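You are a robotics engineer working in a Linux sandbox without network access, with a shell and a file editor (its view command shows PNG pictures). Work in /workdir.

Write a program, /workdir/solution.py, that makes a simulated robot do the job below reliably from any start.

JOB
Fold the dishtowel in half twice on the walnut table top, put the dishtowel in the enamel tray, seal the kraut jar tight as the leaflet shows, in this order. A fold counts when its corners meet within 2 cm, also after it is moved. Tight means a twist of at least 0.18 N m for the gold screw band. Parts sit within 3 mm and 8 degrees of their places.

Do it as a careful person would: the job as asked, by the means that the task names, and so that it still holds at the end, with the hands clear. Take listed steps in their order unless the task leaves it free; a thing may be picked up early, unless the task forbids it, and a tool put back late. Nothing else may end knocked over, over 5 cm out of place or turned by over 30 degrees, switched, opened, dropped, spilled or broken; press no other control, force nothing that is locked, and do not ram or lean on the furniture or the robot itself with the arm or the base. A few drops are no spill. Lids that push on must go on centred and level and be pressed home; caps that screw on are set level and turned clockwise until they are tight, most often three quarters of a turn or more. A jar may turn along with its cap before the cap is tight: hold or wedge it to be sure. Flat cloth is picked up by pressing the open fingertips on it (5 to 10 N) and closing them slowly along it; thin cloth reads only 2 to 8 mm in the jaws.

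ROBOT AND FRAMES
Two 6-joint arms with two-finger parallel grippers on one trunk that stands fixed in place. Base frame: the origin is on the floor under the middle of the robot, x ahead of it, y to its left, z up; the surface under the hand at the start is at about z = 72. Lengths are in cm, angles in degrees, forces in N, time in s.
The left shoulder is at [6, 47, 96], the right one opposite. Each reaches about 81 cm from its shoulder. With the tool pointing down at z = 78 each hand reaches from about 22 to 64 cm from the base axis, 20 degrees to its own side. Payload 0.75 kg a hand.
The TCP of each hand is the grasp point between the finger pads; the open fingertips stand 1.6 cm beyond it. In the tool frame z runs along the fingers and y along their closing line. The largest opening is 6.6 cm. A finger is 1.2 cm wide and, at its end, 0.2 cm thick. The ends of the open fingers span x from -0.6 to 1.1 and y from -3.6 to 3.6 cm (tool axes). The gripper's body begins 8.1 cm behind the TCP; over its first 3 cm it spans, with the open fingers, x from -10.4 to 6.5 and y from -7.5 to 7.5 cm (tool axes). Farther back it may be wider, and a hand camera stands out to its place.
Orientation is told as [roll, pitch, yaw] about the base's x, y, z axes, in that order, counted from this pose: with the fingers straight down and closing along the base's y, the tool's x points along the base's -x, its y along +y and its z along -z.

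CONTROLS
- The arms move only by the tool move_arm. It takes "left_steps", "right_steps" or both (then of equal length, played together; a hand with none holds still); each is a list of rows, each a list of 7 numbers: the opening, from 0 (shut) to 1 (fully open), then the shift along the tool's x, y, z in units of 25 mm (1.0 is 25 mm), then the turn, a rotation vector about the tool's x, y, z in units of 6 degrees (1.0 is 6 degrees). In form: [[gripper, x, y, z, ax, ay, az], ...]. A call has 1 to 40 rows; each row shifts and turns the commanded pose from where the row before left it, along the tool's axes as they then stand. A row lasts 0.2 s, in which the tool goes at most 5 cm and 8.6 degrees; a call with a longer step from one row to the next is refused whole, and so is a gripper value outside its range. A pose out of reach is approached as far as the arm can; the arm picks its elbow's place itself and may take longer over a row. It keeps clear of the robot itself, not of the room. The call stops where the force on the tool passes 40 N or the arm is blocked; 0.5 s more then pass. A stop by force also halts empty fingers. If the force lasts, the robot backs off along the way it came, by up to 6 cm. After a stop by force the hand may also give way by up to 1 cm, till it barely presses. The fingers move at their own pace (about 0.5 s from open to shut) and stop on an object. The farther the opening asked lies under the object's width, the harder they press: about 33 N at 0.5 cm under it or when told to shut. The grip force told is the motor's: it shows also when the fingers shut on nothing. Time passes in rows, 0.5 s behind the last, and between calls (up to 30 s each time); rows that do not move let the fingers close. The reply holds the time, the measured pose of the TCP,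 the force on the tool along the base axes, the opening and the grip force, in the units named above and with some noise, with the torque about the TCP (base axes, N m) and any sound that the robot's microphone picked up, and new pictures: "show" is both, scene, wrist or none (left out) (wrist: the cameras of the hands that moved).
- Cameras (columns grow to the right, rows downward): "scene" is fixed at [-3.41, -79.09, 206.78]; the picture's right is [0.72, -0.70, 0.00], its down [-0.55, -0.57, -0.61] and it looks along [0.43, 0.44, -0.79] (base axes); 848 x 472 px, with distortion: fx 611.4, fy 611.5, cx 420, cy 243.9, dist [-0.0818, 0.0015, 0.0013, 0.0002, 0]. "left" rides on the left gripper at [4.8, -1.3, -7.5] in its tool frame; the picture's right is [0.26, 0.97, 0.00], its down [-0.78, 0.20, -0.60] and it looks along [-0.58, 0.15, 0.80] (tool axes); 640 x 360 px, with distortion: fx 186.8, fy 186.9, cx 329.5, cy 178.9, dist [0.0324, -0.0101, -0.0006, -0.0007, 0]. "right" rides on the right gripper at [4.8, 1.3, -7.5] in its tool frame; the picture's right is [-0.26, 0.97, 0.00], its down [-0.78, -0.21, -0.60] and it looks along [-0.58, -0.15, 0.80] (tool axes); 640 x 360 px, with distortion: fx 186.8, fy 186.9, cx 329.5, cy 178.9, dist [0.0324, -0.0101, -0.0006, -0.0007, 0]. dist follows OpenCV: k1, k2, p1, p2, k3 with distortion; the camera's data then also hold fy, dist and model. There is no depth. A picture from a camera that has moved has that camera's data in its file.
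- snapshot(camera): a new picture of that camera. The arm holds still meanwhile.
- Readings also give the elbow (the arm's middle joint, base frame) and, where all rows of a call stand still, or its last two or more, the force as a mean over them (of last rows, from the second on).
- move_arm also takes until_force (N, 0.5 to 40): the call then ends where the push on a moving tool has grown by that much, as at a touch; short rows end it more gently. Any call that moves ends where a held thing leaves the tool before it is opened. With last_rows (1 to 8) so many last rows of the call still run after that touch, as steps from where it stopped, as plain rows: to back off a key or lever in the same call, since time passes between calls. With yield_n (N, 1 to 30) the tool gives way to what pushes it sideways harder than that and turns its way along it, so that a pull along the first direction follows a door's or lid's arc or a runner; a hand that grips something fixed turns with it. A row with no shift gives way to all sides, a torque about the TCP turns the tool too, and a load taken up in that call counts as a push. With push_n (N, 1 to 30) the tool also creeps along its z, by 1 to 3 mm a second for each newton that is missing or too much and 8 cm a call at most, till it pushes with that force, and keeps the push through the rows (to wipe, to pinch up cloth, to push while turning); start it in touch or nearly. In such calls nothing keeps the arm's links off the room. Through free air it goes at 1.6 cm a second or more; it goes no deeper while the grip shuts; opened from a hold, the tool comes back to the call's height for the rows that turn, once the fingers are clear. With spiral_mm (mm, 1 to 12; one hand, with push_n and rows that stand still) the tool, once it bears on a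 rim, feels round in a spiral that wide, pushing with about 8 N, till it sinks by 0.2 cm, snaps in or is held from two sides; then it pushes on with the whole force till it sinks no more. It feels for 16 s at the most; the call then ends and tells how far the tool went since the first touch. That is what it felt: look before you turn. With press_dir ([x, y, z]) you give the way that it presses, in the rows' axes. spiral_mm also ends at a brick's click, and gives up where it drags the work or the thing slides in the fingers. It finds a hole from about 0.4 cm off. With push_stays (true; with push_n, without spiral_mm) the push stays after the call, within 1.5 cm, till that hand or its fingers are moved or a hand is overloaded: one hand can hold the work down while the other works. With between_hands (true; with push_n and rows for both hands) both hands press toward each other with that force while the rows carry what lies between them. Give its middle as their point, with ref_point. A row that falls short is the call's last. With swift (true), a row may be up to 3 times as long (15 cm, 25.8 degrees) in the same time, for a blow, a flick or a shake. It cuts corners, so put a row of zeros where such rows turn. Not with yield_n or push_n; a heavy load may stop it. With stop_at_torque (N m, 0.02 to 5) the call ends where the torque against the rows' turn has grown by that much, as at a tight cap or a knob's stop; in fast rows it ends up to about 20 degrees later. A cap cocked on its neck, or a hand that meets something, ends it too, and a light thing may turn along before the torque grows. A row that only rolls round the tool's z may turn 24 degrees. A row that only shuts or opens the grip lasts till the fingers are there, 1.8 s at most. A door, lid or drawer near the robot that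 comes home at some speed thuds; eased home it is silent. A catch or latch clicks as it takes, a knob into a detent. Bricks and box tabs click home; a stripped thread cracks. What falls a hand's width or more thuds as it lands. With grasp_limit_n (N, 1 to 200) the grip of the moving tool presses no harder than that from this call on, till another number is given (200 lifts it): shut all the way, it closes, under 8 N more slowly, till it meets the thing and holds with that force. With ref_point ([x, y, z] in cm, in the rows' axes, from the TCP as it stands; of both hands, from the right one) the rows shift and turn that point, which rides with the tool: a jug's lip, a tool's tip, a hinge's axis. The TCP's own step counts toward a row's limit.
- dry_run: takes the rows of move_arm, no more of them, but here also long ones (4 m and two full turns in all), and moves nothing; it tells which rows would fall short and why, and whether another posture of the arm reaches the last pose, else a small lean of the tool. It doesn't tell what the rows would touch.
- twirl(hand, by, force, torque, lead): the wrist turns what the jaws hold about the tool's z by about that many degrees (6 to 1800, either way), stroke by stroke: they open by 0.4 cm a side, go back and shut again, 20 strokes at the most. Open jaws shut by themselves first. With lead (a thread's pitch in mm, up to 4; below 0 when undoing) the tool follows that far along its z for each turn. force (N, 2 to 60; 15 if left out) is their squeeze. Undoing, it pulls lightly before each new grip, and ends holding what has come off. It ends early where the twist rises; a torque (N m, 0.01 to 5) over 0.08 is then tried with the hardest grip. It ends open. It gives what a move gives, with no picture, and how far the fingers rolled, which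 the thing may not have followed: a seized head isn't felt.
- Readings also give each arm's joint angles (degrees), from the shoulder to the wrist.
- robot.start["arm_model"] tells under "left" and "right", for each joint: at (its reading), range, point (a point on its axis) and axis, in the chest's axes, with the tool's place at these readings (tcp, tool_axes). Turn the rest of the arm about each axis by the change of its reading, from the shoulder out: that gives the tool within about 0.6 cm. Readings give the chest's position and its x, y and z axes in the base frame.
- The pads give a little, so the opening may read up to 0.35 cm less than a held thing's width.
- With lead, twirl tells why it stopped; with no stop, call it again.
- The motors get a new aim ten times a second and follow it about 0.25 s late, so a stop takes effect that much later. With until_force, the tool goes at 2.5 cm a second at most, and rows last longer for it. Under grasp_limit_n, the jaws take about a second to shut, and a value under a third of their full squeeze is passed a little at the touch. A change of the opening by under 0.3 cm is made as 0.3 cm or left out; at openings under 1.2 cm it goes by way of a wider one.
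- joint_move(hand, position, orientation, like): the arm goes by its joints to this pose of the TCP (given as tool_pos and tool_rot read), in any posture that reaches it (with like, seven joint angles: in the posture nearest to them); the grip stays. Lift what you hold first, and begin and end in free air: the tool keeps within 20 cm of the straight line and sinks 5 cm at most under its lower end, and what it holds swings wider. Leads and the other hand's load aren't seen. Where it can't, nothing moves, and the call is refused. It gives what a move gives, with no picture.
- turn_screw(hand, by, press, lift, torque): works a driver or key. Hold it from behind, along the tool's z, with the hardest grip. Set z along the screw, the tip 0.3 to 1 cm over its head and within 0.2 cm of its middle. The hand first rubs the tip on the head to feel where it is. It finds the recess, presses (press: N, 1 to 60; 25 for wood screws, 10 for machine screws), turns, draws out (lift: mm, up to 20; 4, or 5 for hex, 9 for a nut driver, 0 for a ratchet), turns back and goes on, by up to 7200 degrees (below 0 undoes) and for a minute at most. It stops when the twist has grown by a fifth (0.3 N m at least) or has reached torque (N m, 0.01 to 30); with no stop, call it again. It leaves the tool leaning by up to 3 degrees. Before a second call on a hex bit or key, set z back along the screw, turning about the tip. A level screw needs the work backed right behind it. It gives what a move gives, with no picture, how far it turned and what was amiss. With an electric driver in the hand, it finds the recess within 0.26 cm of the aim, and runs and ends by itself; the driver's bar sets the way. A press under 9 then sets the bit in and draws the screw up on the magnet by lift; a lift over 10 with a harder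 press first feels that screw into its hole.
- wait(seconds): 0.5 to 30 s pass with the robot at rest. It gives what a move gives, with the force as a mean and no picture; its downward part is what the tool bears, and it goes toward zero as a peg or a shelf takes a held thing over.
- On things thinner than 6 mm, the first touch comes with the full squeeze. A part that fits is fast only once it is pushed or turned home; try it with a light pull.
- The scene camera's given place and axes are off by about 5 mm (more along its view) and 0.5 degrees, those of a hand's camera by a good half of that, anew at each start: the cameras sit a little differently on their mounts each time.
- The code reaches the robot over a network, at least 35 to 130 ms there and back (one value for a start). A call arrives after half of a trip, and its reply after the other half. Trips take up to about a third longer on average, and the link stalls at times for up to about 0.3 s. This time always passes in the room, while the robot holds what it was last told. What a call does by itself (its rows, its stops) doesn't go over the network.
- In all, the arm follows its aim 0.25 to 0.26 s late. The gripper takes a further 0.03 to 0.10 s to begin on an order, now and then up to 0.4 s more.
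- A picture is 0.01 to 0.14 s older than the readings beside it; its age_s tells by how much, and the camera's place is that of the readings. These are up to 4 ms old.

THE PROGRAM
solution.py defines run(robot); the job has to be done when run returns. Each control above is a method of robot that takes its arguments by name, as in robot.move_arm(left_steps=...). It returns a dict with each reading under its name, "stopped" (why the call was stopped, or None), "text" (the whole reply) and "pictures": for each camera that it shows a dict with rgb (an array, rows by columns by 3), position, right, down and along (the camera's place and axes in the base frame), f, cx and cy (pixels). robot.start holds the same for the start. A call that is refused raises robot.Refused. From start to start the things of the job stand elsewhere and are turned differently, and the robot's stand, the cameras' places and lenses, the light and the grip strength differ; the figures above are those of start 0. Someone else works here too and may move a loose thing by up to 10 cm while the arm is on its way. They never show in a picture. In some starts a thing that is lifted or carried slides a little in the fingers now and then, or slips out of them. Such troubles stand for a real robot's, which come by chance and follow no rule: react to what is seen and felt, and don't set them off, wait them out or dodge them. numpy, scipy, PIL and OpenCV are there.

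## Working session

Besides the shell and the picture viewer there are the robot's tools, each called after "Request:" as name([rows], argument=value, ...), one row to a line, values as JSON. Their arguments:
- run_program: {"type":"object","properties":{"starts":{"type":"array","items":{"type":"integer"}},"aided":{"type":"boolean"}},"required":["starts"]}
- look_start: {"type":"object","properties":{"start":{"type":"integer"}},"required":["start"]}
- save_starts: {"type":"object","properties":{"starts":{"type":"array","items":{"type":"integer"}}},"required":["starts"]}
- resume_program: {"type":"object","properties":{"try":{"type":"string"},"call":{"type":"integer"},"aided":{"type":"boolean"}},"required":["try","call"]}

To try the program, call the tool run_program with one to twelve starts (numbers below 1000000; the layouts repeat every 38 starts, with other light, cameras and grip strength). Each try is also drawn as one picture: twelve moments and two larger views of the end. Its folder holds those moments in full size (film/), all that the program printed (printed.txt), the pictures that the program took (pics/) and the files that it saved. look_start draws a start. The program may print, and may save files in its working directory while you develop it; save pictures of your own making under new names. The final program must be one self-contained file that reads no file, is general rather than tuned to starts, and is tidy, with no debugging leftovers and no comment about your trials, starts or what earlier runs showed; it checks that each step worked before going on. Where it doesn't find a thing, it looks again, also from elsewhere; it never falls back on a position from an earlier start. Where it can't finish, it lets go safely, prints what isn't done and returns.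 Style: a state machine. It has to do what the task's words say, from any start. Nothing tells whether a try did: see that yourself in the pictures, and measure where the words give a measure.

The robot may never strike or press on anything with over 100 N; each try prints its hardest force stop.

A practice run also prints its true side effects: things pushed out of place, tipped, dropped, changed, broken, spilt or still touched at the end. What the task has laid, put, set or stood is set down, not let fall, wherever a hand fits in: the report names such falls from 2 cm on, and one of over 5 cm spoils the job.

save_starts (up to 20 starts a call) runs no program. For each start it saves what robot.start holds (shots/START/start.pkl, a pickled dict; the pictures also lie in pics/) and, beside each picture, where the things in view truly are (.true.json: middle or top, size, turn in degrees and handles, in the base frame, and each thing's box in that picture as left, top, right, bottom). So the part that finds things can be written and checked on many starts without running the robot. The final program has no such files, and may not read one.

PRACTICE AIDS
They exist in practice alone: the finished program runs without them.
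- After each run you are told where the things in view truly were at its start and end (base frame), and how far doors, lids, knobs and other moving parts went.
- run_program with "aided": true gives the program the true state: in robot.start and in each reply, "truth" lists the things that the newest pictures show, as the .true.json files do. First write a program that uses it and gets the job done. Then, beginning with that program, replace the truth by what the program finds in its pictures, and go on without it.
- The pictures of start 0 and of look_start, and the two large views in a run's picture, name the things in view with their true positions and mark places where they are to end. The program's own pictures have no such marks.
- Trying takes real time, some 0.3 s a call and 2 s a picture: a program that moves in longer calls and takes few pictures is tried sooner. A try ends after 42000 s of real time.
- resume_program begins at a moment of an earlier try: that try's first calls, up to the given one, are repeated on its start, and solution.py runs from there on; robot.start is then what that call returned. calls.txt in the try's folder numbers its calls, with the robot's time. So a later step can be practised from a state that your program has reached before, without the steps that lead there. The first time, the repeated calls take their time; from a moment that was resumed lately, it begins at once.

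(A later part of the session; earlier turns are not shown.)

```bash
cd /workdir; cat src/c_rig.py; cat dev/harness.py; cat dev/z1.py
```

```text
# ---------------------------------------------------------------- moving

class Rig:
    """The robot, moved in true poses."""

    def __init__(self, robot):
        self.robot = robot
        self.left, self.right = self.arms = [Arm(name, robot.start) for name in ("left", "right")]
        self.stopped = None

    def call(self, control, **arguments):
        reply = getattr(self.robot, control)(**arguments)
        if "left_tool_pos" in reply:
            for arm in self.arms:
                arm.read(reply)
        return reply

    def look(self, arm):
        return View(self.call("snapshot", camera=arm.name)["pictures"][arm.name], arm)

    def move(self, plans, speed=14.0, free=True, still=0, may_stop=False, **options):
        """Lead each arm in plans through its list of poses, all in step. Returns the reply.

        A pose may carry two more items: the opening to arrive with, and the force to push with.
        With free set the hands are taken to touch nothing, so that their lag tells of friction.
        """
        tracks = {arm: ([], [], []) for arm in plans}
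        for stage in zip(*plans.values()):
            stage = [(way[:2], arm.opening if len(way) < 3 or way[2] is None else way[2], way[3] if len(way) > 3 else 0 * UP)
                     for arm, way in zip(plans, stage)]
            count = int(np.ceil(max(max(norm(pose[0] - arm.goal[0]) / (0.2 * speed), norm(push - arm.push) / 4,
                                        arm.turn_to(pose) / min(6.5, 0.5 * speed + 1), 1)
                                    for arm, (pose, _, push) in zip(plans, stage))))
            for arm, (pose, opening, push) in zip(plans, stage):
                poses, openings, pushes = tracks[arm]
                poses.extend(arm.path(pose, count))
                openings.extend(np.linspace(arm.opening, opening, count + 1)[1:])
                pushes.extend(np.linspace(arm.push, push, count + 1)[1:])
                arm.opening, arm.push = opening, push
        before = {arm: arm.q for arm in plans}
        rows = {arm: arm.rows(*track) for arm, track in tracks.items()}
        total = max(map(len, rows.values())) + still
        for arm, listed in rows.items():
            listed.extend([[listed[-1][0]] + [0] * 6] * (total - len(listed)))
            if free and still:
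                listed.append(arm.resting_row())
        total += bool(free and still)
        show = options.pop("show", None)
        for part in np.array_split(np.arange(total), -(-total // 40)):
            if show and part[-1] == total - 1:
                options["show"] = show
            reply = self.play({arm: [listed[i] for i in part] for arm, listed in rows.items()}, **options)
            if self.stopped:
                break
        if free and not self.stopped:
            for arm in plans:
                arm.learn_friction(before[arm])
        if self.stopped and not may_stop:
            raise Trouble("a move was cut short: " + self.stopped)
        return reply

    def move_and_look(self, plans, **options):
        pictures = self.move(plans, still=1, show="wrist", **options)["pictures"]
        return [View(pictures[arm.name], arm) for arm in plans]

    def play(self, rows, **options):
        """Play ready-made rows for some arms."""
        reply = self.call("move_arm", **{arm.name + "_steps": listed for arm, listed in rows.items()}, **options)
        self.stopped = reply["stopped"] or next((key for key in reply if "out of reach" in key), None)
        if self.stopped:
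            for arm in rows:
                arm.forget_command()
        return reply

    def grip(self, arms, *openings, **options):
        """Take the fingers through these openings while the hands stay as they are."""
        for arm in arms:
            arm.opening = openings[-1]
        return self.play({arm: [[float(opening / JAWS)] + [0] * 6 for opening in openings] for arm in arms}, **options)

    def roll(self, arm, degrees, pace=20, **options):
        return self.play({arm: arm.rolling_rows(degrees, pace)}, **options)

    def settle(self, arms, within=0.05, tries=6):
        """Correct the hands until they are at their goals. Returns the largest error left."""
        for attempt in range(tries + 1):
            errors = [arm.error() for arm in arms]
            off = [arm for arm, error in zip(arms, errors) if error > within]
            if not off or attempt == tries:
                return max(errors)
            self.move({arm: [arm.goal] for arm in off}, still=1)


CALIBRATION_POSES = [       # of the left hand: x, y, z, heading, tilt, roll
    (33, 16, 98, -25, 15, 0), (38, 15, 91, -40, 15, 10), (46, 16, 89, -50, 5, -10), (48, 20, 90, -10, 5, -14),
    (42, 22, 95, 0, 25, 0), (32, 24, 91, 15, 10, 14), (29, 34, 97, 5, 28, 0), (32, 42, 90, -15, 5, -14),
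    (38, 48, 96, -30, 25, 8), (48, 46, 90, -65, 8, 14), (52, 38, 92, -40, 15, -8), (46, 36, 102, -5, 25, 0),
    (44, 32, 90, 35, 5, 0), (38, 28, 100, -20, 5, 0),
]


def survey(rig):
    """Take both hand cameras round the table and return their views."""
    views = []
    for x, y, z, heading, tilt, roll in CALIBRATION_POSES:
        views += rig.move_and_look({arm: [(np.array([x, side * y, z]), tool_axes(side * heading, tilt, side * roll), JAWS)]
                                    for arm, side in ((rig.left, 1), (rig.right, -1))})
    return views


# ================================================================ DEV HARNESS
import os, pickle, time, traceback
np.set_printoptions(precision=2, suppress=True, linewidth=200)
START = int(os.getcwd().split("start")[-1].split("_")[0]) if "start" in os.getcwd() else -1
LOGF = open('log.txt', 'w') if START >= 0 else None
NAMES=dict(weight='stoneware pickle weight',gasket='orange jar gasket',lid='white airlock lid',band='gold screw band',bung='black rubber bung',chamber='clear airlock chamber',bell='green airlock bell',cap='red airlock cap',jar='kraut jar',board='airlock parts board',tray='enamel tray',towel='dishtowel',leaflet='kraut jar leaflet',table='walnut table top')
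class Tap:
    def __init__(s, r): s.r = r; s.start = r.start; s.Refused = r.Refused; s.log = [('start', {}, r.start, None)]; s.last = r.start; s.T = {}; s.rig = None; s.up(r.start); s.kept = []
    def up(s, r):
        for t in r.get('truth') or []: s.T[t['name']] = t
    def __getattr__(s, n):
        def f(**k):
            r = getattr(s.r, n)(**k); s.up(r)
            s.log.append((n, k, r, [(a.aim.copy(), a.goal, a.band.copy()) for a in s.rig.arms] if s.rig else None))
            if 'time_s' in r: s.last = r
            if r.get('stopped'): log('   STOP', r['stopped'][:150])
            for key in r:
                if 'out of reach' in key: log('   SHORT', key[:10], str(r[key])[:200])
                if any(w in key for w in ('sound', 'heard', 'click', 'microphone')): log('   SOUND', key, r[key])
            return r
        return f
TAP = None
def log(*a):
    if LOGF: print(f"[{len(TAP.log)-1} t{TAP.last['time_s']:.0f}]" if TAP else '', *a, file=LOGF, flush=True)
def describe(b):
    t = TAP.T.get(NAMES.get(b.name))
    return f"{b.name} {b.middle.round(1)} lean {b.lean:.0f} m{b.merit:.2f}" + (f" err {b.middle - t['centre']} T{t['tilt']}" if t else '')
def true_offset(n):
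    t, j = TAP.T.get(NAMES[n]), TAP.T.get('kraut jar')
    return t and j and f"{np.subtract(t['centre'], j['centre'])[:2]} z{t['foot_top_z'][0] - 72:.1f} T{t['tilt']}"
def keep(sealer, views, base):
    h = sealer.handler
    TAP.kept.append((len(TAP.log) - 1, sealer.part, base.name, [(v.arm.name, v.eye.copy()) for v in views], {n: (b.foot, b.axis) for n, b in h.scene.bodies.items()}, h.load and (h.held().foot, h.held().axis)))
def cached_calibration(rig, force=False):
    f = f'/workdir/dev/cal/{START}.v2'
    if os.path.exists(f) and not force:
        cal, features, tray = pickle.load(open(f, 'rb')); views = []
        for a, c in zip(rig.arms, cal): a.offsets, a.sag, a.mount, a.white = c
    else:
        views = survey(rig); features = calibrate(rig.arms, views)
        for a in rig.arms: balance_white(a, views)
        s = Scene(); s.add_tray(views); tray = s.boxes['tray']; tray = tray.middle, tray.half * 2, tray.axes
        pickle.dump(([(a.offsets, a.sag, a.mount, a.white) for a in rig.arms], features, tray), open(f, 'wb'))
    pickle.dump([(a.offsets, a.sag, a.mount) for a in rig.arms], open('cal.pkl', 'wb'))
    for a in rig.arms: a.goal = a.pose
    scene = Scene(); scene.boxes |= find_leaflet(features); scene.boxes['tray'] = Tray(*tray)
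    return scene, views
def run(robot):
    global TAP
    TAP = Tap(robot)
    try: experiment(TAP)
    except Exception: log(traceback.format_exc()); print(traceback.format_exc()[-80:])
    finally: pickle.dump(TAP.log, open('log.pkl', 'wb')); pickle.dump(TAP.kept, open('kept.pkl', 'wb'))
def new_rig(tap):
    tap.rig = Rig(tap); return tap.rig
PUSH,TORQUE={0:(12,.3),3:(16,.3),6:(16,.5),4:(20,.4)}.get(START,(16,.35))
def dump_towel(rig,h,views):
    R=rig.right; c,A,k=find_rectangle(views,'towel',(30,40),72.2,((15,-40),(75,35))); h.scene.near_edge=c[0]-17
    p=at_height(c+[-2,-14,0],TABLE+.2+FINGER); B=tool_axes(90,0); tray=h.scene.boxes['tray'].middle
    h.travel(R,(p+UP*3,B),6)
    for k in range(3):
        rig.move({R:[(p,B,6),(p,B,None,-UP*10)]},speed=5,free=False,still=1); rig.grip([R],4,2,0,0); rig.move({R:[(p+UP*3,B)]},speed=6,free=False,may_stop=True)
        if R.width>.1: break
    q=np.array([min(tray[0],50),tray[1]-6,84]); rig.move({R:[(p+[0,-8,8],B),(q,B),(q+[0,-8,-2],B)]},free=False,may_stop=True); rig.grip([R],JAWS); rig.move({R:[(np.array([36,-30,95.]),tool_axes(60,20))]})
def start_job(tap):
    rig=new_rig(tap); scene,views=cached_calibration(rig); h=Handler(rig,scene); L,R=rig.arms
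    rig.move({R:[(np.array([34,-24,96.]),tool_axes(45,10))]})
    views=h.overview()
    for n in ['jar']+PARTS: log(describe(scene.bodies[n]) if scene.search(n,views) else 'MISSING '+n)
    scene.add_board(views); log('board',scene.boxes['board'].middle,tap.T.get(NAMES['board'],{}).get('centre'))
    return rig,scene,h,views
def experiment(tap):
    rig,scene,h,views=start_job(tap); L,R=rig.arms
    views=views+[h.look_at(R,np.array([45,-8,72.]),32,10,60)]
    dump_towel(rig,h,views)
    for k in range(4):
        try: h.move_jar(); break
        except Trouble as e:
            log('TROUBLE',e); h.release('jar')
    s=Sealer(h); s.measure_stack(s.look_down())
    for n in PARTS:
        log('=====',n)
        for k in range(3):
            try: s.fit(n); break
            except Trouble as e:
                log('TROUBLE',e)
                if h.load:
                    if L.width>.3: raise
                    h.load=None; scene.search(n,h.overview())
        else: return
```

```bash
cd /workdir; sed -n 262,280p src/h_towel.py; cat src/a_base.py
```

```text
        play([stage(last + back * strip.across, strip.heading, height, roll) for back, height, roll
              in (*steps, (hang - 3, hang - 4.5, 0), (2, 3, 0), (0, 0.8, 0))], speed=8)
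        self.patch = Patch(strip.middle, strip.heading, LENGTH, BREADTH)

    def fold_once(self):
        self.draw_near()
        strip = self.strip_place()
        if not strip:
            raise Trouble("there is no room to lay the first fold")
        log('strip', strip.middle, strip.heading, self.clearance(strip), self.second_place(strip)) #DEV
        self.lay_strip(strip, self.pinch())
        views = [self.rig.look(arm) for arm in self.rig.arms]
        note(self, 'laid') #DEV

    # The second fold

    def pin(self):
        """The left hand lets go of the crease and holds the strip down near its middle."""
        rig, arm, strip = self.rig, self.left, self.patch
"""Fold a dishtowel twice, lay it in the tray, and seal the kraut jar with its airlock lid.

Lengths are in cm and angles in degrees. A pose is a pair (position, axes as columns).
"""
import functools
import itertools

import cv2
import numpy as np
from scipy import ndimage, optimize, sparse

X, Y, UP = np.eye(3)
TABLE = 72.0
FINGER = 1.6        # from the TCP to the fingertips
JAWS = 6.6          # largest opening
JOINTS = [0, 1, 3, 4, 5, 6]
POINTING_DOWN = np.diag([-1.0, 1.0, -1.0])
FINGER_SECTIONS = np.array([        # corners of a finger's cross sections, from its inner face
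    [[-half, 0, z], [half, 0, z], [half, thick, z], [-half, thick, z]]
    for z, half, thick in ((1.6, 0.62, 0.25), (0, 0.9, 0.8), (-2.8, 1.5, 2.2), (-3.8, 2.2, 4.0), (-8, 2.4, 4.3))])


class Trouble(Exception):
    """A step did not work."""


# ---------------------------------------------------------------- geometry

def norm(v):
    return np.linalg.norm(v, axis=-1)


def unit(v):
    v = np.asarray(v, float)
    return v / np.maximum(norm(v), 1e-12)[..., None]


def turn(vector):
    """Rotation matrix of a rotation vector."""
    return cv2.Rodrigues(np.radians(np.asarray(vector, float)))[0]


def turn_of(matrix):
    """Rotation vector of a rotation matrix."""
    half = (matrix - matrix.T)[[2, 0, 1], [1, 2, 0]] / 2
    cosine = (np.trace(matrix) - 1) / 2
    if cosine < -0.99:
        return np.degrees(cv2.Rodrigues(np.ascontiguousarray(matrix))[0].ravel())
    return unit(half) * np.degrees(np.arctan2(norm(half), cosine))


def angle(a, b):
    return np.degrees(np.arccos(np.clip(np.sum(unit(a) * unit(b), -1), -1, 1)))


def swing(a, b):
    """The smallest rotation that takes direction a to direction b."""
    return turn(unit(np.cross(a, b) + 1e-9 * Y) * angle(a, b))


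def bearing(v):
    return np.degrees(np.arctan2(v[1], v[0]))


def toward(heading):
    return turn(UP * heading) @ X


def wrap(degrees, period=360):
    return (degrees + period / 2) % period - period / 2


def at_height(point, z):
    return np.array([point[0], point[1], z], float)


def tool_axes(heading, tilt=0.0, roll=0.0):
    """Fingers down with the camera behind them, then tipped forward along the heading."""
    return turn(UP * heading) @ turn(-Y * tilt) @ turn(X * roll) @ POINTING_DOWN


def grid(low, high, step, z):
    """Points over a rectangle of the plane at height z, x along the rows and y along the columns."""
    xs, ys = (np.arange(low[k], high[k], step) for k in (0, 1))
    return np.stack(np.meshgrid(xs, ys, [z], indexing="ij"), -1)[:, :, 0]


def box_distance(beyond):
    """Signed distance from a box, given how far points lie beyond its faces."""
    return norm(np.maximum(beyond, 0)) + np.minimum(beyond.max(-1), 0)


def raised(pose, height):
    return pose[0] + UP * height, pose[1]


def cross_matrix(v):
    return np.cross(np.eye(3), v[..., None, :])


# ---------------------------------------------------------------- arms

class Arm:
    """Kinematics of one arm, with its calibration and an estimate of its joints' friction.

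    A joint moves only once its command leads it by more than its friction holds. The lead
    needed is the middle of that dead band plus or minus its half width; both are tracked.
    """

    STIFFNESS = np.array([300.0, 300, 300, 60, 60, 60])     # N cm per degree
    HALF_BAND = np.array([0.16, 0.0, 0.45, 0.18, 0.25, 0.16])
    FINE_GAIN = np.array([4.0, 22, 6, 2, 2.5, 1.5])         # lead per degree still to go

    def __init__(self, name, reading):
        self.name = name
        model = reading["arm_model"][name]
        chest = np.round(reading["chest position"], 1)
        self.home = np.array(model["at"])[JOINTS]
        self.limits = np.array(model["range"])[JOINTS]
        self.pivots = np.array(model["point"])[JOINTS] + chest
        self.hinges = unit(np.array(model["axis"])[JOINTS])
        self.tool = np.array(model["tcp"]) + chest, turn(turn_of(np.array(model["tool_axes"]).T))
        self.shoulder = self.pivots[1]
        self.hand = np.sign(self.hinges[0, 2])          # the arms are mirror images
        self.wrist_length = norm(self.tool[0] - self.pivots[4])
        self.span = norm(self.pivots[2] - self.shoulder) + norm(self.pivots[4] - self.pivots[2])
        self.offsets, self.sag, self.white = np.zeros(6), np.zeros(6), np.ones(3)
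        self.band = np.zeros((6, 2))
        self.band_doubt = np.tile(np.diag([0.5, 0.04]) ** 2, (6, 1, 1))
        self.read(reading)
        self.opening = self.width
        self.forget_command()
        camera = reading["pictures"][name]
        position, axes = self.command
        self.mount = (axes.T @ (camera["position"] - position), axes.T @ camera_axes(camera))

    def forward(self, q):
        """Tool pose and Jacobian (per degree) for joint angles q."""
        axes, shift, hinges, pivots = np.eye(3), np.zeros(3), [], []
        for hinge, pivot, change in zip(self.hinges, self.pivots, q - self.home):
            hinges.append(axes @ hinge)
            pivots.append(axes @ pivot + shift)
            step = turn(hinge * change)
            shift = shift + axes @ (pivot - step @ pivot)
            axes = axes @ step
        position, hinges = axes @ self.tool[0] + shift, np.array(hinges)
        levers = np.radians(np.cross(hinges, position - np.array(pivots)))
        return position, axes @ self.tool[1], np.vstack([levers.T, hinges.T])

    def inverse(self, position, axes, q):
        for _ in range(60):
            p, r, jacobian = self.forward(q)
            error = np.r_[position - p, turn_of(axes @ r.T)]
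            if np.abs(error).max() < 1e-3:
                break
            step = np.linalg.solve(jacobian.T @ jacobian + 1e-5 * np.eye(6), jacobian.T @ error)
            q = q + step * min(1, 15 / np.abs(step).max())
        return q

    def levers(self, q):
        """Lever of the hand's weight about each joint."""
        _, axes, jacobian = self.forward(q)
        return -np.degrees(jacobian[2]) + np.cross(jacobian[3:].T, 11 * axes[:, 2])[:, 2]

    def true_pose(self, q):
        return self.forward(q + self.offsets + self.sag * self.levers(q))[:2]

    def joints_for(self, position, axes, near=None):
        """Joint readings at which the tool truly has this pose."""
        if near is None:
            near = np.array([0.0, 15, 90, 0, 70, 0])
            near[0] = self.hand * bearing(position - self.wrist_length * axes[:, 2] - self.shoulder)
            upright = swing(axes[:, 2], -UP) @ axes
            near[5] = wrap(near[0] - self.hand * bearing(-upright[:, 0]))
        q = self.inverse(position, axes, near + self.offsets) - self.offsets
        return q - self.sag * self.levers(q)

    def stretch(self, position, axes):
        """How much the arm lacks of being straight."""
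        return self.span - norm(position - self.wrist_length * axes[:, 2] - self.shoulder)

    def reaches(self, position, axes, spare=2.5):
        if self.stretch(position, axes) < spare:
            return False
        q = self.joints_for(position, axes)
        return bool(np.all((q > self.limits[:, 0] + 4) & (q < self.limits[:, 1] - 4)) and abs(q[3]) < 110 and q[4] > 18
                    and norm(self.true_pose(q)[0] - position) < 0.1)

    @property
    def pose(self):
        return self.true_pose(self.q)

    def camera_pose(self, q):
        position, axes = self.true_pose(q)
        return position + axes @ self.mount[0], axes @ self.mount[1]

    def read(self, reading):
        """Take the joint angles, refined by the tool's pose, whose position has finer digits."""
        roll, pitch, yaw = reading[self.name + "_tool_rot"]
        q = np.array(reading[self.name + "_joint angles"])[JOINTS]
        position, axes, jacobian = self.forward(q)
        error = np.r_[reading[self.name + "_tool_pos"] - position, turn_of(tool_axes(yaw, -pitch, roll) @ axes.T)]
        weighted = jacobian.T * [25, 25, 25, 1, 1, 1]
        self.q = q + np.linalg.solve(weighted @ jacobian + np.eye(6), weighted @ error)
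        self.width = reading[self.name + "_gripper_width"]
        self.force = np.array(reading.get(self.name + "_mean force", reading[self.name + "_wrist_force"]))
        self.torque = np.array(reading[self.name + "_wrist_torque"])

    def forget_command(self):
        """The robot has made the measured pose its commanded one."""
        self.aim = self.q.copy()
        self.command = self.forward(self.aim)[:2]
        self.goal, self.push = self.pose, np.zeros(3)
        self.band[:, 0] = 0
        self.band_doubt[:, 0, :] = self.band_doubt[:, :, 0] = 0
        self.band_doubt[:, 0, 0] = 0.3 ** 2

    def dead_band(self, q):
        load = max(self.levers(q)[1], 10)
        middle = self.band[:, 0] + [0, 0.4 - 0.026 * load, 0.05, 0, -0.05, 0]
        half = self.band[:, 1] + self.HALF_BAND + [0, 0.026 * load, 0, 0, 0, 0]
        return middle, np.maximum(half, 0.03)

    def learn_friction(self, before):
        """Kalman update of the dead bands after a move through free air."""
        middle, half = self.dead_band(self.q)
        travel = min(norm(self.q - before), 40)
        self.band_doubt += np.diag([0.04 + 0.008 * travel, 0.001 * travel]) ** 2
        for j in np.flatnonzero(np.abs(self.stroke) > 0.25):
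            row = np.array([1, np.sign(self.stroke[j])])
            surprise = self.farthest[j] - self.q[j] - row[1] * half[j] - middle[j]
            gain = self.band_doubt[j] @ row / (row @ self.band_doubt[j] @ row + 0.08 ** 2)
            self.band[j] += gain * surprise
            self.band_doubt[j] -= np.outer(gain, row @ self.band_doubt[j])
        self.band[:, 0] += 0.5 * (np.abs(self.stroke) <= 0.25) * np.clip(self.wanted - self.q, -0.15, 0.15)

    def error(self):
        """How far the fingers are from their goal."""
        (p0, r0), (p1, r1) = self.pose, self.goal
        return norm(p1 - p0) + 2 * np.radians(norm(turn_of(r0.T @ r1)))

    def split_turn(self, pose):
        """The turn from the goal to a pose, as a swing and a spin that the wrist's range allows."""
        whole, spin = self.goal[1].T @ pose[1], 0.0
        if norm(turn_of(whole)) > (45 if abs(self.q[5]) < 125 else 8):
            spin = self.hand * (self.joints_for(*pose)[5] - self.joints_for(*self.goal)[5])
        return turn_of(whole @ turn(-UP * spin)), spin

    def turn_to(self, pose):
        rest, spin = self.split_turn(pose)
        return norm(rest + UP * spin)

    def path(self, pose, count):
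        """Poses on the straight way from the goal to a pose, which becomes the goal."""
        (p0, r0), (p1, r1) = self.goal, pose
        rest, spin = self.split_turn(pose)
        self.goal = np.array(p1, float), r1
        return [(p0 + (p1 - p0) * t, r0 @ turn(rest * t) @ turn(UP * spin * t))
                for t in np.arange(1, count + 1) / count]

    def row_toward(self, aim, opening):
        """The longest allowed row toward these joint angles."""
        self.aim = aim
        position, axes, _ = self.forward(aim)
        shift = self.command[1].T @ (position - self.command[0])
        spin = turn_of(self.command[1].T @ axes)
        share = 1 / max(1, norm(shift) / 4.9, norm(spin) / 8.5)
        self.arrived = share == 1
        self.command = self.command[0] + self.command[1] @ shift * share, self.command[1] @ turn(spin * share)
        return [float(np.clip(opening / JAWS, 0, 1)), *(shift * share / 2.5).tolist(), *(spin * share / 6).tolist()]

    def rows(self, poses, openings, pushes):
        """Rows that lead each joint by its friction, and by what makes the tool push as asked."""
        rows, q = [], self.q
        self.wanted, self.stroke = self.q, np.zeros(6)
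        for pose, opening, push in zip(poses, openings, pushes):
            q = self.joints_for(*pose, q)
            step = q - self.wanted
            self.stroke = np.where(step * self.stroke < -1e-4, 0, self.stroke) + step
            self.wanted = q
            middle, half = self.dead_band(q)
            lead = middle + half * np.tanh(self.FINE_GAIN * self.stroke / half)
            lead += np.degrees(self.forward(q)[2][:3].T @ push) / self.STIFFNESS
            rows.append(self.row_toward(q + lead, opening))
        while not self.arrived:
            rows.append(self.row_toward(self.aim, self.opening))
        self.farthest = self.aim
        return rows

    def stirring_rows(self, point, shift, radius, phase):
        """Rows that shift a point of the tool and swing it out and back in a level spiral.

        The motion comes mostly from the wrist, so that the big joints keep pressing down.
        """
        position, _, jacobian = self.forward(self.q)
        ease = np.array([0.3, 0, 0.1, 1, 1, 0])
        motion = jacobian[:3] + np.radians(np.cross(jacobian[3:].T, point - position)).T
        joints = ease[:, None] * np.linalg.pinv(motion * ease)
        centre = self.aim + joints @ shift
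        offsets = [radius * np.sin(np.pi * step / 18) ** 0.6 * toward(phase + 55 * step) for step in range(1, 18)]
        return [self.row_toward(centre + joints @ offset, self.opening) for offset in offsets + [np.zeros(3)]]

    def rolling_rows(self, degrees, pace):
        """Rows that turn the last joint alone, clockwise as seen from behind the hand."""
        count, spin = int(np.ceil(abs(degrees) / pace)), turn(UP * degrees)
        self.command, self.goal = (self.command[0], self.command[1] @ spin), (self.goal[0], self.goal[1] @ spin)
        self.aim = self.inverse(*self.command, self.aim + np.eye(6)[5] * self.hand * degrees)
        return [[float(self.opening / JAWS), 0, 0, 0, 0, 0, float(degrees / count / 6)]] * count

    def resting_row(self):
        """A row that takes the lead off the joints, which would else creep on."""
        return self.row_toward(self.wanted + self.dead_band(self.wanted)[0], self.opening)
```

```bash
cd /workdir; cp src/h_towel.py dev/old_h_towel_032.py; cat src/e_scene.py; cat dev/mockt.py; cat dev/both.sh; sed -n 1,40p dev/mock.py
```

```text
# ---------------------------------------------------------------- the scene

HAND_BOXES = (      # rail, camera stand, camera and wrist, by opposite corners in the tool's frame
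    ((-3, -8, -11.5), (3, 8, -7.7)), ((-10.9, -2.6, -13), (-3, 2.6, -8)),
    ((3, -3.2, -10.5), (6.7, 3.2, -6.4)), ((-3.5, -3.5, -23), (3.5, 3.5, -17)))
PARTS_AREA = (18, 0), (82, 66)
SURE = 0.45     # merit from which a body counts as seen


@functools.cache
def hand_points(opening):
    """Points on the hand in the tool's frame, and the gap that each has to keep."""
    body = []
    for low, high in HAND_BOXES:
        ticks = [np.linspace(a, b, int((b - a) / 2) + 2) for a, b in zip(low, high)]
        points = np.stack(np.meshgrid(*ticks), -1).reshape(-1, 3)
        body.append(points[np.any((points == low) | (points == high), 1)])
    finger = np.vstack([np.linspace(a, b, 4, endpoint=False) for a, b in zip(FINGER_SECTIONS, FINGER_SECTIONS[1:])])
    finger = np.concatenate([finger, (finger + np.roll(finger, 1, 1)) / 2]).reshape(-1, 3) + Y * opening / 2
    points = np.vstack([finger, finger * [1, -1, 1]] + body)
    return points, np.interp(points[:, 2], [-6, FINGER], [0.8, 0.15])


class Box:
    def __init__(self, middle, size, axes=np.eye(3)):
        self.middle, self.half, self.axes = np.array(middle, float), np.array(size) / 2, axes

    def size(self):
        return norm(self.half)

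    def distance(self, points):
        return box_distance(np.abs((points - self.middle) @ self.axes) - self.half)


class Tray(Box):
    def distance(self, points):
        hollow = Box(self.middle + UP * 10.3, (2 * self.half[0] - 1.8, 2 * self.half[1] - 1.8, 20), self.axes)
        return np.maximum(super().distance(points), -hollow.distance(points))


def find_rectangle(views, material, size, z, area):
    """Middle, axes and contrast of the patch of a material that is most like a rectangle of this size."""
    points = grid(*area, 0.5, z)
    likeness = from_above(views, points, material)[0]
    span = np.ceil(np.hypot(*size) / 2) + 3
    offsets, found = grid((-span, -span), (span + 0.1, span + 0.1), 0.5, 0), []
    for heading in range(-90, 90, 2):
        beyond = (np.abs(offsets @ turn(UP * heading))[..., :2] - np.divide(size, 2)).max(-1)
        weights = np.clip(-2 * beyond, -1, 1) * np.exp(-np.abs(beyond) / 3) * (beyond < 3)
        weights /= np.where(weights > 0, weights.clip(0).sum(), (-weights).clip(0).sum())
        contrast = cv2.filter2D(likeness, -1, weights, borderType=cv2.BORDER_CONSTANT)
        found.append((points.reshape(-1, 3)[contrast.argmax()], turn(UP * heading), contrast.max()))
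    return max(found, key=lambda rectangle: rectangle[2])


def find_leaflet(features):
    """Boxes round the leaning leaflet and its foot, from the features that lie in its plane."""
    points = features[np.all((features > (52, -50, TABLE + 2)) & (features < (98, 50, TABLE + 27)), 1)]
    if len(points) < 12:
        raise Trouble("the leaflet is not to be seen")
    a, b, c = points[np.random.default_rng(0).integers(len(points), size=(3, 400))]
    normals = unit(np.cross(b - a, c - a))
    near = np.abs(normals @ points.T - np.sum(normals * a, 1)[:, None]) < 0.5
    points = points[near[np.argmax(near.sum(1) * (np.abs(normals[:, 0]) > 0.7))]]
    normal = np.linalg.svd(points - points.mean(0))[2][2]
    axes = turn(UP * bearing(normal * np.sign(normal[0])))
    sheet = axes @ turn(Y * 30)
    edges = np.percentile(points @ sheet[:, 1], (1, 99))
    middle = sheet @ [np.median(points @ sheet[:, 0]), edges.mean(), 0]
    middle += sheet[:, 2] * (TABLE + 13.5 - middle[2]) / sheet[2, 2]
    width = 44 + abs(edges[1] - edges[0] - 40)
    return {"leaflet": Box(middle, (1.5, width, 32), sheet),
            "leaflet foot": Box(at_height(middle + 2 * axes[:, 0], TABLE), (21, width, 2), axes)}


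class Scene:
    """Where the things are."""

    def __init__(self):
        self.bodies = {}
        self.boxes = {"trunk": Box((0, 0, 41), (35, 200, 83))}

    def others(self):
        return list(self.bodies.values())

    def gaps(self, points, without=()):
        """How far each point is from the nearest thing."""
        middle, gaps = points.mean(0), np.full(len(points), 12.0)
        span = norm(points - middle).max() + 4
        for name, thing in (self.bodies | self.boxes).items():
            if name not in without and norm(thing.middle - middle) < span + thing.size():
                gaps = np.minimum(gaps, thing.distance(points))
        return gaps

    def room(self, pose, opening, without=(), load=None):
        """The room that a hand and its load have to spare at a pose."""
        points, needs = hand_points(round(opening, 1))
        points = points @ pose[1].T + pose[0]
        if (over_table := np.min(points[:, 2] - TABLE - needs + needs.min())) < 0:
            return over_table
        room = np.min(self.gaps(points, without) - needs)
        return min(room, self.gaps(load.carried(pose).hull(), without).min()) if load else room

    def search(self, name, views, area=PARTS_AREA, least=SURE - 0.15):
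        """Look for a body in an area of the table and note it if it is there. Returns whether it is."""
        others = [body for body in self.others() if body.name != name]
        fits = [identify(name, spot, views, others) for spot in likely_spots(name, views, *area, 3)]
        for fit in fits:
            fit.merit -= 0.3 * any(body.distance(fit.middle) < 0 and body.merit > fit.merit for body in others)
        best = max(fits, key=lambda fit: fit.merit, default=None)
        if best and best.merit > least:
            self.bodies[name] = best
            return True
        return False

    def add_board(self, views):
        middle, axes, contrast = find_rectangle(views, "board", (19, 8), TABLE + 1, PARTS_AREA)
        if contrast < 0.15:
            raise Trouble("the parts board is not to be seen")
        gasket = self.bodies.get("gasket")
        along = axes[:, 0] * (np.sign((gasket.foot - middle) @ axes[:, 0]) if gasket else 1)
        for name, shift, size in (("board", 0, (19.4, 8.4, 2)), ("peg", 6, (4.2, 4.2, 5.2)),
                                  ("bung holder", -0.7, (2.2, 2.2, 4)), ("chamber holder", -6.3, (2.8, 2.8, 6))):
            self.boxes[name] = Box(at_height(middle + shift * along, TABLE), size, axes)

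    def add_tray(self, views):
        middle, axes, contrast = find_rectangle(views, "lid", (27, 22), TABLE + 2.5, ((20, -72), (84, -8)))
        if contrast < 0.08:
            raise Trouble("the tray is not to be seen")
        self.boxes["tray"] = Tray(at_height(middle, TABLE), (27, 22, 5), axes)

    def mind_hand(self, pose):
        """Count the hand that holds still among the things."""
        for k, (low, high) in enumerate(HAND_BOXES + (((-2, -5.5, -8), (2, 5.5, FINGER)),)):
            self.boxes[f"hand {k}"] = Box(pose[0] + pose[1] @ np.add(low, high) / 2, np.subtract(high, low) + 1, pose[1])

    def forget_hand(self):
        self.boxes = {name: box for name, box in self.boxes.items() if not name.startswith("hand")}
import sys; sys.argv,arg=sys.argv[:1],sys.argv[1]
from mock import *
exec(open('/workdir/dev/mockd.py').read().split('from mock import *')[1].split('def setT')[0].replace("        sc=Scene()","            if s.scene:\n                rm=s.scene.gaps(hand_points(round(a.width,1))[0]@a.command[1].T+a.command[0],[k for k in s.scene.boxes if k[:4]=='hand']).min()\n                if rm<s.things[0]: s.things=(float(round(rm,1)),len(S.TAP.log),a.name[0])\n        sc=Scene()"))
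S.note=lambda f,tag,v=None:S.log(tag)
S.true_right=lambda f,c:c; S.true_left=lambda f,c,h:c
S.towel_edge=lambda v,a,b,*k:(level(a),unit(level(b-a)))
Patch.fitted=lambda s,*a:s
Folder.left_end=lambda s,v,g:(g.at(0,BREADTH/2),g.heading)
if len(sys.orig_argv)>3: S.PLAN={}
D={k:getattr(S,k) for k in S.KEYS}
for n in eval(arg):
    vars(S).update(D)
    F=setup(n%38); S.START=n; S.LOGF=open(f'/tmp/mock{n}.txt','w'); S.TAP=S.Tap(F); F.near=F.low=F.things=(99,); t0=time.time()
    try: S.experiment(S.TAP); o='ok'
    except Exception as e: S.log(traceback.format_exc()); o=str(e)[:45]
    S.LOGF.close(); L=open(f'/tmp/mock{n}.txt').read(); g=lambda k:' '.join(l.split(k,1)[1].strip()[:m] for l in L.split('\n') if '] '+k in l for m in [{'strip':24}.get(k,99)])
    print(n,o,'t%.0f cpu%.0f'%(F.t,time.time()-t0),'gap',F.minroom,'near',F.near[0],'things',F.things,'bad',len(F.bad),F.bad[0][:2] if F.bad else '','| draw',g('draw'),'|',g('strip'),'| pin',g('pin '),'| roll',g('landing').split(' ')[-1],'| shove',g('shove'),g('on towel'),g('tray'),flush=True)
cd /workdir/dev; export OMP_NUM_THREADS=1; python3 $1 "range(0,19)" d > /tmp/o1 2>&1 & python3 $1 "range(19,38)" d > /tmp/o2 2>&1; wait; cat /tmp/o1 /tmp/o2
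"""kinematic mock: planning only"""
import sys,json,glob,pickle,time,traceback,numpy as np
sys.path.insert(0,'/workdir'); import solution as S
from solution import *
def truth(s):
    T={}
    for f in glob.glob(f'/workdir/shots/{s}/pics/*.true.json'):
        d=json.load(open(f))
        for t in (d if isinstance(d,list) else d['things']): T[t['name']]=T.get(t['name'],{})|t
    return T
class Fake:
    class Refused(Exception): pass
    def __init__(s,n):
        s.start=pickle.load(open(f'/workdir/shots/{n}/start.pkl','rb')); s.T=truth(n); s.start['truth']=list(s.T.values())
        s.arms=[Arm(k,s.start) for k in('left','right')]; s.t=0; s.pics=0; s.bad=[]; s.hold=None; s.minroom=(9,); s.bodies={}
        for k in ['jar']+PARTS:
            t=s.T[NAMES[k]]; ax=turn(UP*t['yaw']*1.7)@turn(X*t['tilt']*(t['tilt']>5))@UP; b=Body(k,np.zeros(3),ax); s.bodies[k]=b.moved(np.array(t['centre'])-b.middle).resting(t['foot_top_z'][0] if t['tilt']<30 else 72)
    def reply(s,show=()):
        r={'time_s':s.t,'stopped':None,'pictures':{}}
        for a in s.arms:
            p,R,_=a.forward(a.q); M=R@POINTING_DOWN; q=np.zeros(7); q[JOINTS]=a.q; n=a.name
            r|={n+'_tool_pos':p,n+'_tool_rot':np.degrees([np.arctan2(M[2,1],M[2,2]),-np.arcsin(M[2,0]),np.arctan2(M[1,0],M[0,0])]),n+'_joint angles':q,n+'_gripper_width':a.width,n+'_wrist_force':np.zeros(3),n+'_wrist_torque':np.zeros(3)}
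            if n in show: r['pictures'][n]=s.start['pictures'][n]; s.pics+=1
        return r
    def snapshot(s,camera): return s.reply([camera])
    def move_arm(s,show=None,**k):
        moved=[a for a in s.arms if a.name+'_steps' in k]
        for a in moved:
            b=getattr(S.TAP.rig,a.name); rows=k[a.name+'_steps']; assert len(rows)<=40
            for row in rows:
                p,R=a.command; a.command=p+R@np.array(row[1:4])*2.5,R@turn(np.array(row[4:])*6)
                q=a.inverse(*a.command,a.q)
                if np.any(q<a.limits[:,0])or np.any(q>a.limits[:,1]) or norm(a.forward(q)[0]-a.command[0])>.1: s.bad.append((len(S.TAP.log),a.name,q.round(),a.command[0].round()))
                a.q=q
                if s.scene and a.name=='left' and not b.push.any():
                    rm=s.scene.room(a.forward(q-b.dead_band(q)[0])[:2],a.width,('peg','jar','neck',s.last))
                    if rm<s.minroom[0]-.1:
                        P=a.forward(q-b.dead_band(q)[0]); P=hand_points(round(a.width,1))[0]@P[1].T+P[0]; al={k:v for k,v in (s.scene.bodies|s.scene.boxes).items() if k not in('peg','jar','neck',s.last)}
                        s.minroom=(float(round(rm,1)),len(S.TAP.log),min(al,key=lambda k:al[k].distance(P).min()),s.last)
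            a.q=b.joints_for(*b.goal,a.q); w=rows[-1][0]*JAWS
```

```bash
cd /workdir; cat src/f_hand.py
```

```text
# ---------------------------------------------------------------- handling the round things

GRIPS = {       # radius, the stretch of the body's height that the fingertips may take, and the force
    "jar": (2.55, 10.2, 11.2, 200), "weight": (0.475, 0.95, 2.0, 20), "gasket": (2.55, 0.13, 0.4, 14),
    "lid": (1.19, 1.1, 2.0, 20), "band": (2.88, 0.5, 1.5, 200), "bung": (1.1, 1.15, 1.6, 12),
    "chamber": (1.6, 2.0, 3.6, 16), "bell": (0.95, 2.2, 2.7, 10), "cap": (1.9, 0.4, 1.2, 14),
}
OVERVIEW = ((33, 18), (31, 36), (35, 53), (52, 53), (66, 47), (49, 35), (64, 28), (50, 16))


def grip_opening(name):
    return min(2 * GRIPS[name][0] + 1.4, JAWS)


def nominal_load(name, slant):
    """A body in the frame of a tool that grips it at this angle to its axis."""
    _, low, high, _ = GRIPS[name]
    axis = UP @ tool_axes(0, slant)
    height = (low + high) / 2 + ((high - low) / 2 - 0.62 * abs(axis[0])) * axis[2]
    beyond = (UP - axis * axis[2]) * 0.55 / max(abs(axis[0]), 0.5)
    return Body(name, FINGER * UP - beyond - axis * height, axis)


def bringing(load, target, axes):
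    """The tool pose, turned as little as can be from these axes, that has its load at a target."""
    axes = swing(axes @ load.axis, target.axis) @ axes
    return target.foot - axes @ load.foot, axes


class Handler:
    """Moves the hands among the things, and the round things with the left hand."""

    def __init__(self, rig, scene):
        self.rig, self.scene, self.arm = rig, scene, rig.left
        self.load = None        # the body in the left hand, in the tool's frame

    def load_of(self, arm):
        return self.load if arm is self.arm else None

    def plan_for(self, arm):
        self.scene.mind_hand(next(other for other in self.rig.arms if other is not arm).goal)

    def hopping(self, way, margins, openings, load):
        """The poses of a way, raised where they would have less room than the margins."""
        lifts, steps = np.zeros(len(way)), np.arange(len(way))
        for k in steps:
            while lifts[k] < 20:
                lack = margins[k] - min(self.scene.room(raised(way[k], lifts[k]), width, load=load) for width in openings)
                if lack <= 0:
                    break
                lifts[k] += max(lack, 0.5)
        lifts = np.max(lifts - 2.0 * np.maximum(np.abs(steps - steps[:, None]) - 1, 0), 1)
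        return [raised(step, lift) for step, lift in zip(way, lifts)]

    def travel(self, arm, pose, opening=None, look=False):
        """Take a hand to a pose, over whatever is in the way."""
        self.plan_for(arm)
        start, opening = arm.goal, arm.opening if opening is None else opening
        load = self.load_of(arm)
        count = int(max(norm(pose[0] - start[0]) / 2.7, arm.turn_to(pose) / 6.4)) + 1
        way, arm.goal = [start] + arm.path(pose, count), start
        margins = [min(1.5, *(norm(p[:2] - end[:2]) / 2 + norm(turn_of(axes.T @ r)) / 12 - 0.3 for end, axes in (start, pose)))
                   for p, r in way]
        way = self.hopping(way, margins, [arm.width] if load else [arm.width, opening], load)
        for position, axes in way[1:-1]:
            position -= unit(at_height(position - arm.shoulder, 0)) * max(0, 3 - arm.stretch(position, axes))
        way = way[int(way[0][0][2] == start[0][2]):] + [pose] * int(way[-1][0][2] > pose[0][2] + 0.01)
        plans = {arm: [(*step, opening) for step in way]}
        return self.rig.move_and_look(plans, speed=20)[0] if look else self.rig.move(plans, speed=20, still=1)

    def viewpoint(self, arm, spot, distance, steep, heading):
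        """A pose that sees a spot, as near as can be to this angle from the vertical and this heading."""
        self.plan_for(arm)
        sight = unit((1.8, 0, FINGER) - arm.mount[0])
        options = itertools.product(range(-180, 180, 15), range(-45, 46, 15), (0, 4, 8))
        for spin, lean, more in sorted(options, key=lambda o: abs(o[0]) / 4 + abs(o[1]) + 4 * o[2]):
            axes = tool_axes(heading + spin, steep + lean - angle(sight, UP))
            pose = spot - axes @ (arm.mount[0] + sight * (distance + more)), axes
            if arm.stretch(*pose) > 4 and self.scene.room(pose, JAWS, load=self.load_of(arm)) > 1.5 and arm.reaches(*pose):
                return pose
        raise Trouble("there is no way to look at " + str(spot.round()))

    def look_at(self, arm, *sight):
        return self.travel(arm, self.viewpoint(arm, *sight), None if self.load_of(arm) else JAWS, look=True)

    def overview(self):
        return [self.look_at(self.arm, np.array([x, y, TABLE]), 27, 5, 100 if x > 45 else 60) for x, y in OVERVIEW]

    def inspect(self, name):
        """Look at a body from close by, and search for it if it is not where it was."""
        last = self.scene.bodies.get(name)
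        for distance, span in ((16, 2), (25, 14)) * bool(last):
            heading = bearing(last.middle - self.arm.shoulder)
            views = [self.look_at(self.arm, last.middle, distance, 22, heading + spin) for spin in (60, -15)]
            if self.scene.search(name, views, (last.middle - span - 6, last.middle + span + 6), SURE):
                return self.scene.bodies[name]
        self.scene.bodies.pop(name, None)
        if self.scene.search(name, self.overview()):
            raise Trouble(f"the {name} is somewhere else")
        raise Trouble(f"the {name} is not to be found")

    def strain(self, load, pose):
        """By how much the arm is too straight: there its friction reads as a force that stops it."""
        return max(0, (11 if load.name == "jar" else 5.5) - self.arm.stretch(*pose))

    def best_pose(self, load, target, heading, without=()):
        """A roomy and reachable tool pose that has a load at a target, near a heading; or None."""
        self.plan_for(self.arm)
        frame = turn(UP * bearing(target.axis)) @ turn(Y * target.lean)
        opening, options = grip_opening(load.name), []
        for spin in range(0, 360, 12):
            pose = bringing(load, target, frame @ tool_axes(spin) @ swing(load.axis, -UP))
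            if angle(pose[1][:, 2], -UP) < 62 and abs(pose[1][2, 1]) < 0.3 and self.arm.stretch(*pose) > 2.5:
                room = min(self.scene.room(raised(pose, lift), opening, (load.name, *without)) for lift in (0, 4))
                cost = abs(wrap(bearing(np.cross(pose[1][:, 1], UP)) - heading)) / 90 - 3 * min(room, 0.6)
                cost += self.strain(load, pose) / 4
                options += [(cost, pose)] * bool(room > 0)
        return next((pose for _, pose in sorted(options, key=lambda option: option[0])
                     if self.arm.reaches(*pose) and self.arm.reaches(*raised(pose, 4))), None)

    def grasps(self, body, limit=180, without=("peg",)):
        """Ways to pick a body up, as pairs of the load that it makes and the tool's pose; the best first."""
        found = []
        for slant in sorted({*range(-180, 181, 10), -15, -5, 5, 15}):
            if abs(slant) <= limit and abs(abs(slant) - body.lean) <= 50:
                load = nominal_load(body.name, slant)
                if pose := self.best_pose(load, body, bearing(body.middle - self.arm.shoulder) + 30, without):
                    found.append((abs(slant) + 7 * self.strain(load, pose), load, pose))
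        return [grasp[1:] for grasp in sorted(found, key=lambda grasp: grasp[0])]

    def pick(self, load, pose):
        """Pick a body up and hold it just clear of where it was."""
        rig, arm, name = self.rig, self.arm, load.name
        body, (radius, _, _, force) = self.scene.bodies[name], GRIPS[name]
        hover = body.hull()[:, 2].max() + 1.2 - (pose[0] + FINGER * pose[1][:, 2])[2]
        view = self.travel(arm, raised(pose, hover), grip_opening(name), look=True)
        others, slack = self.scene.others(), (1, 1, 0.08) + ((1, 1, 5) if 12 < body.lean < 168 else (0.1, 0.1, 0.1))
        body = body.aligned([view], others, 0.8).fitted([view], others, slack)
        log('low look', describe(body)) #DEV
        if body.merit < SURE - 0.3 * (name == "jar"):
            raise Trouble(f"the {name} is no longer there")
        pose = bringing(load, body, pose[1])
        rig.move({arm: [raised(pose, hover - 0.6)]}, speed=6, still=1)
        rig.settle([arm], 0.15, 2)
        rig.move({arm: [pose]}, speed=5, still=1)
        rig.settle([arm], 0.08, 3)
        load = body.seen_from(arm.pose)
        log('at grasp', round(arm.error(), 2), load.foot, arm.force) #DEV
        rig.grip([arm], 0, 0, grasp_limit_n=force)
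        log('gripped', arm.width) #DEV
        if not radius < arm.width < 2 * radius + 0.3:
            self.release(name)
            raise Trouble(f"the {name} is not in the fingers")
        self.load = load.moved(-Y * load.middle[1])
        del self.scene.bodies[name]

    def held(self):
        return self.load.carried(self.arm.pose)

    def measure_load(self, views, base=()):
        """Fit the load to the views; it may have slid in the fingers."""
        name, frame, others = self.load.name, self.arm.pose[1], self.scene.others()
        fit = self.held().fitted(views, others, (0.1, 0.1, 0.1, 0.5, 1.5, 0.5), (3, 2, 2, 1.5, 1.5), frame)
        if fit.merit < 0.75:
            guesses = [self.held().moved(0, turn(frame[:, 1] * lean)).aligned(views, others, 1.0, frame[:, [0, 2, 1]])
                       for lean in (0, -8, 8, -18, 18)]
            slid = max(guesses, key=lambda guess: guess.merit).fitted(views, others, (0.5, 0.1, 0.5, 1, 8, 1), frame=frame)
            fit = slid if slid.merit > fit.merit + 0.06 else fit
        self.load = fit.seen_from(self.arm.pose)
        log('load', self.load.foot, self.load.axis, 'merit', round(fit.merit, 2), 'w', self.arm.width, describe(fit)) #DEV
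        if self.arm.width < GRIPS[name][0]:
            raise Trouble(f"the {name} has slipped out")

    def release(self, name, gap=1.2):
        """Open the fingers and draw the hand up."""
        opening = min(max(self.arm.width, 2 * GRIPS[name][0]) + gap, JAWS)
        if self.load:
            self.scene.bodies[name], self.load = self.held(), None
        self.rig.grip([self.arm], opening, opening)
        self.rig.move({self.arm: [raised(self.arm.pose, 1.0)]}, speed=4, free=False)
        self.rig.move({self.arm: [raised(self.arm.goal, 3.5)]}, speed=8, still=1)

    def free_spots(self, name, avoid):
        """Places on the table within easy reach and away from a point, the best first."""
        spots = grid((self.scene.near_edge + 4, 12), (58, 56), 2.0, TABLE + 0.5).reshape(-1, 3)
        gaps = self.scene.gaps(spots, (name,))
        reach, last = norm((spots - self.arm.shoulder)[:, :2]), self.scene.bodies[name].middle
        cost = 0.05 * norm(spots - last) + np.maximum(7 - gaps, 0) + 0.3 * np.maximum(np.abs(reach - 42) - 7, 0)
        cost += 0.6 * np.maximum(16 - norm(spots - avoid), 0)
        return spots[np.argsort(cost)[:9:3]]

    def relay(self, body, leans, avoid):
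        """Put a body down at a handier place, with the first of these leans that can be had."""
        grasps, spots = self.grasps(body), self.free_spots(body.name, avoid)
        for lean, (load, pose), spot, spin in itertools.product(leans, grasps, spots, (0, 180, 90, -90)):
            heading = bearing(spot - self.arm.shoulder)
            target = Body(body.name, spot, turn(np.cross(UP, toward(heading + spin)) * lean) @ UP).resting(TABLE)
            if (lean or not spin) and abs(angle(load.axis, -UP) - lean) < 50 and (down := self.best_pose(load, target, heading)):
                self.pick(load, pose)
                return self.put_down(target, down[1])
        raise Trouble(f"there is no way to move the {body.name}")

    def lift(self):
        self.measure_load(self.rig.move_and_look({self.arm: [raised(self.arm.goal, 1.8)]}, speed=5))

    def put_down(self, target, axes):
        self.lift()
        self.measure_load([self.travel(self.arm, raised(bringing(self.load, target, axes), 1.5), look=True)])
        pose = bringing(self.load, target, axes)
        self.rig.move({self.arm: [raised(pose, 0.3)]}, speed=5, still=1)
        self.rig.settle([self.arm], 0.1, 2)
        self.rig.move({self.arm: [(*raised(pose, -0.1), None, -UP)]}, speed=3, free=False, still=1)
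        self.release(target.name)

    def jar_route(self):
        """Points along a way among the things to a place where both hands can work at the jar."""
        jar = self.scene.bodies["jar"]
        points = grid((self.scene.near_edge + 6, -8), (78, 50), 1.0, TABLE + 1.2)
        index, points = np.arange(points[..., 0].size).reshape(points.shape[:2]), points.reshape(-1, 3)
        gaps = self.scene.gaps(points, ("jar",)) - jar.radius
        reach = norm((points - self.arm.shoulder)[:, :2])
        toll = np.interp(gaps, (0.3, 0.7, 2), (40, 6, 1)) + np.interp(reach, (58, 70, 74), (0, 2, 200))
        a, b = np.hstack([[index[:-1, 1:-1].ravel(), np.roll(index, (-i, -j), (0, 1))[:-1, 1:-1].ravel()]
                          for i, j in ((0, 1), (1, 0), (1, 1), (1, -1))])
        graph = sparse.csr_matrix(((toll[a] + toll[b]) / 2 * norm(points[a] - points[b]), (a, b)), (len(points),) * 2)
        way, previous = sparse.csgraph.dijkstra(graph, False, norm(points - jar.foot).argmin(), True)
        cost = (0.03 * way + np.maximum(reach - 49, 0) ** 2 / 4 + np.maximum(8 - gaps, 0) ** 2 / 3 + 0.3 * np.maximum(points[:, 0] - 46, 0)
                + 0.5 * np.maximum(norm((points - self.rig.right.shoulder)[:, :2]) - 72, 0))
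        route = [cost.argmin()]
        while previous[route[0]] >= 0:
            route.insert(0, previous[route[0]])
        return ndimage.uniform_filter1d(np.vstack([jar.foot, points[route]]), 3, 0, mode="nearest")

    def move_jar(self):
        rig, arm, jar = self.rig, self.arm, self.inspect("jar")
        route = self.jar_route()
        for name in PARTS:
            if name in self.scene.bodies and norm((self.scene.bodies[name].middle - route[-1])[:2]) < 11 and name != "gasket":
                self.relay(self.inspect(name), (0, 90), route[-1])
        route = self.jar_route()
        log('route', route[0], route[-1], len(route)) #DEV
        for load, pose in self.grasps(jar, 50):
            way = [bringing(load, Body("jar", at_height(point, jar.foot[2])), pose[1]) for point in route[::-2][::-1]]
            if all(arm.reaches(*raised(step, 4)) and self.scene.room(step, JAWS, ("jar",)) > 0.5 for step in way):
                break
        else:
            raise Trouble("there is no way to move the jar")
        self.pick(load, pose)
        down = at_height(way[-1][0], arm.goal[0][2]), arm.goal[1]
        way = [(at_height(position, down[0][2] + 0.7), down[1]) for position, _ in [arm.goal] + way]
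        way = [(*step, None, 6 * UP) for step in self.hopping(way, [0.4] * len(way), [arm.width], self.load)]
        log('jar lifts', max(w[0][2] for w in way) - down[0][2]) #DEV
        rig.move({arm: way[:1]}, speed=3, free=False, still=1)
        log('jar up', arm.pose[0] - arm.goal[0]) #DEV
        rig.move({arm: way[1:]}, speed=9, free=False, still=1)
        log('jar there', arm.pose[0] - arm.goal[0], arm.width, arm.force) #DEV
        rig.move({arm: [(*down, None, -UP)]}, speed=2, free=False, still=2)
        self.release("jar")
```

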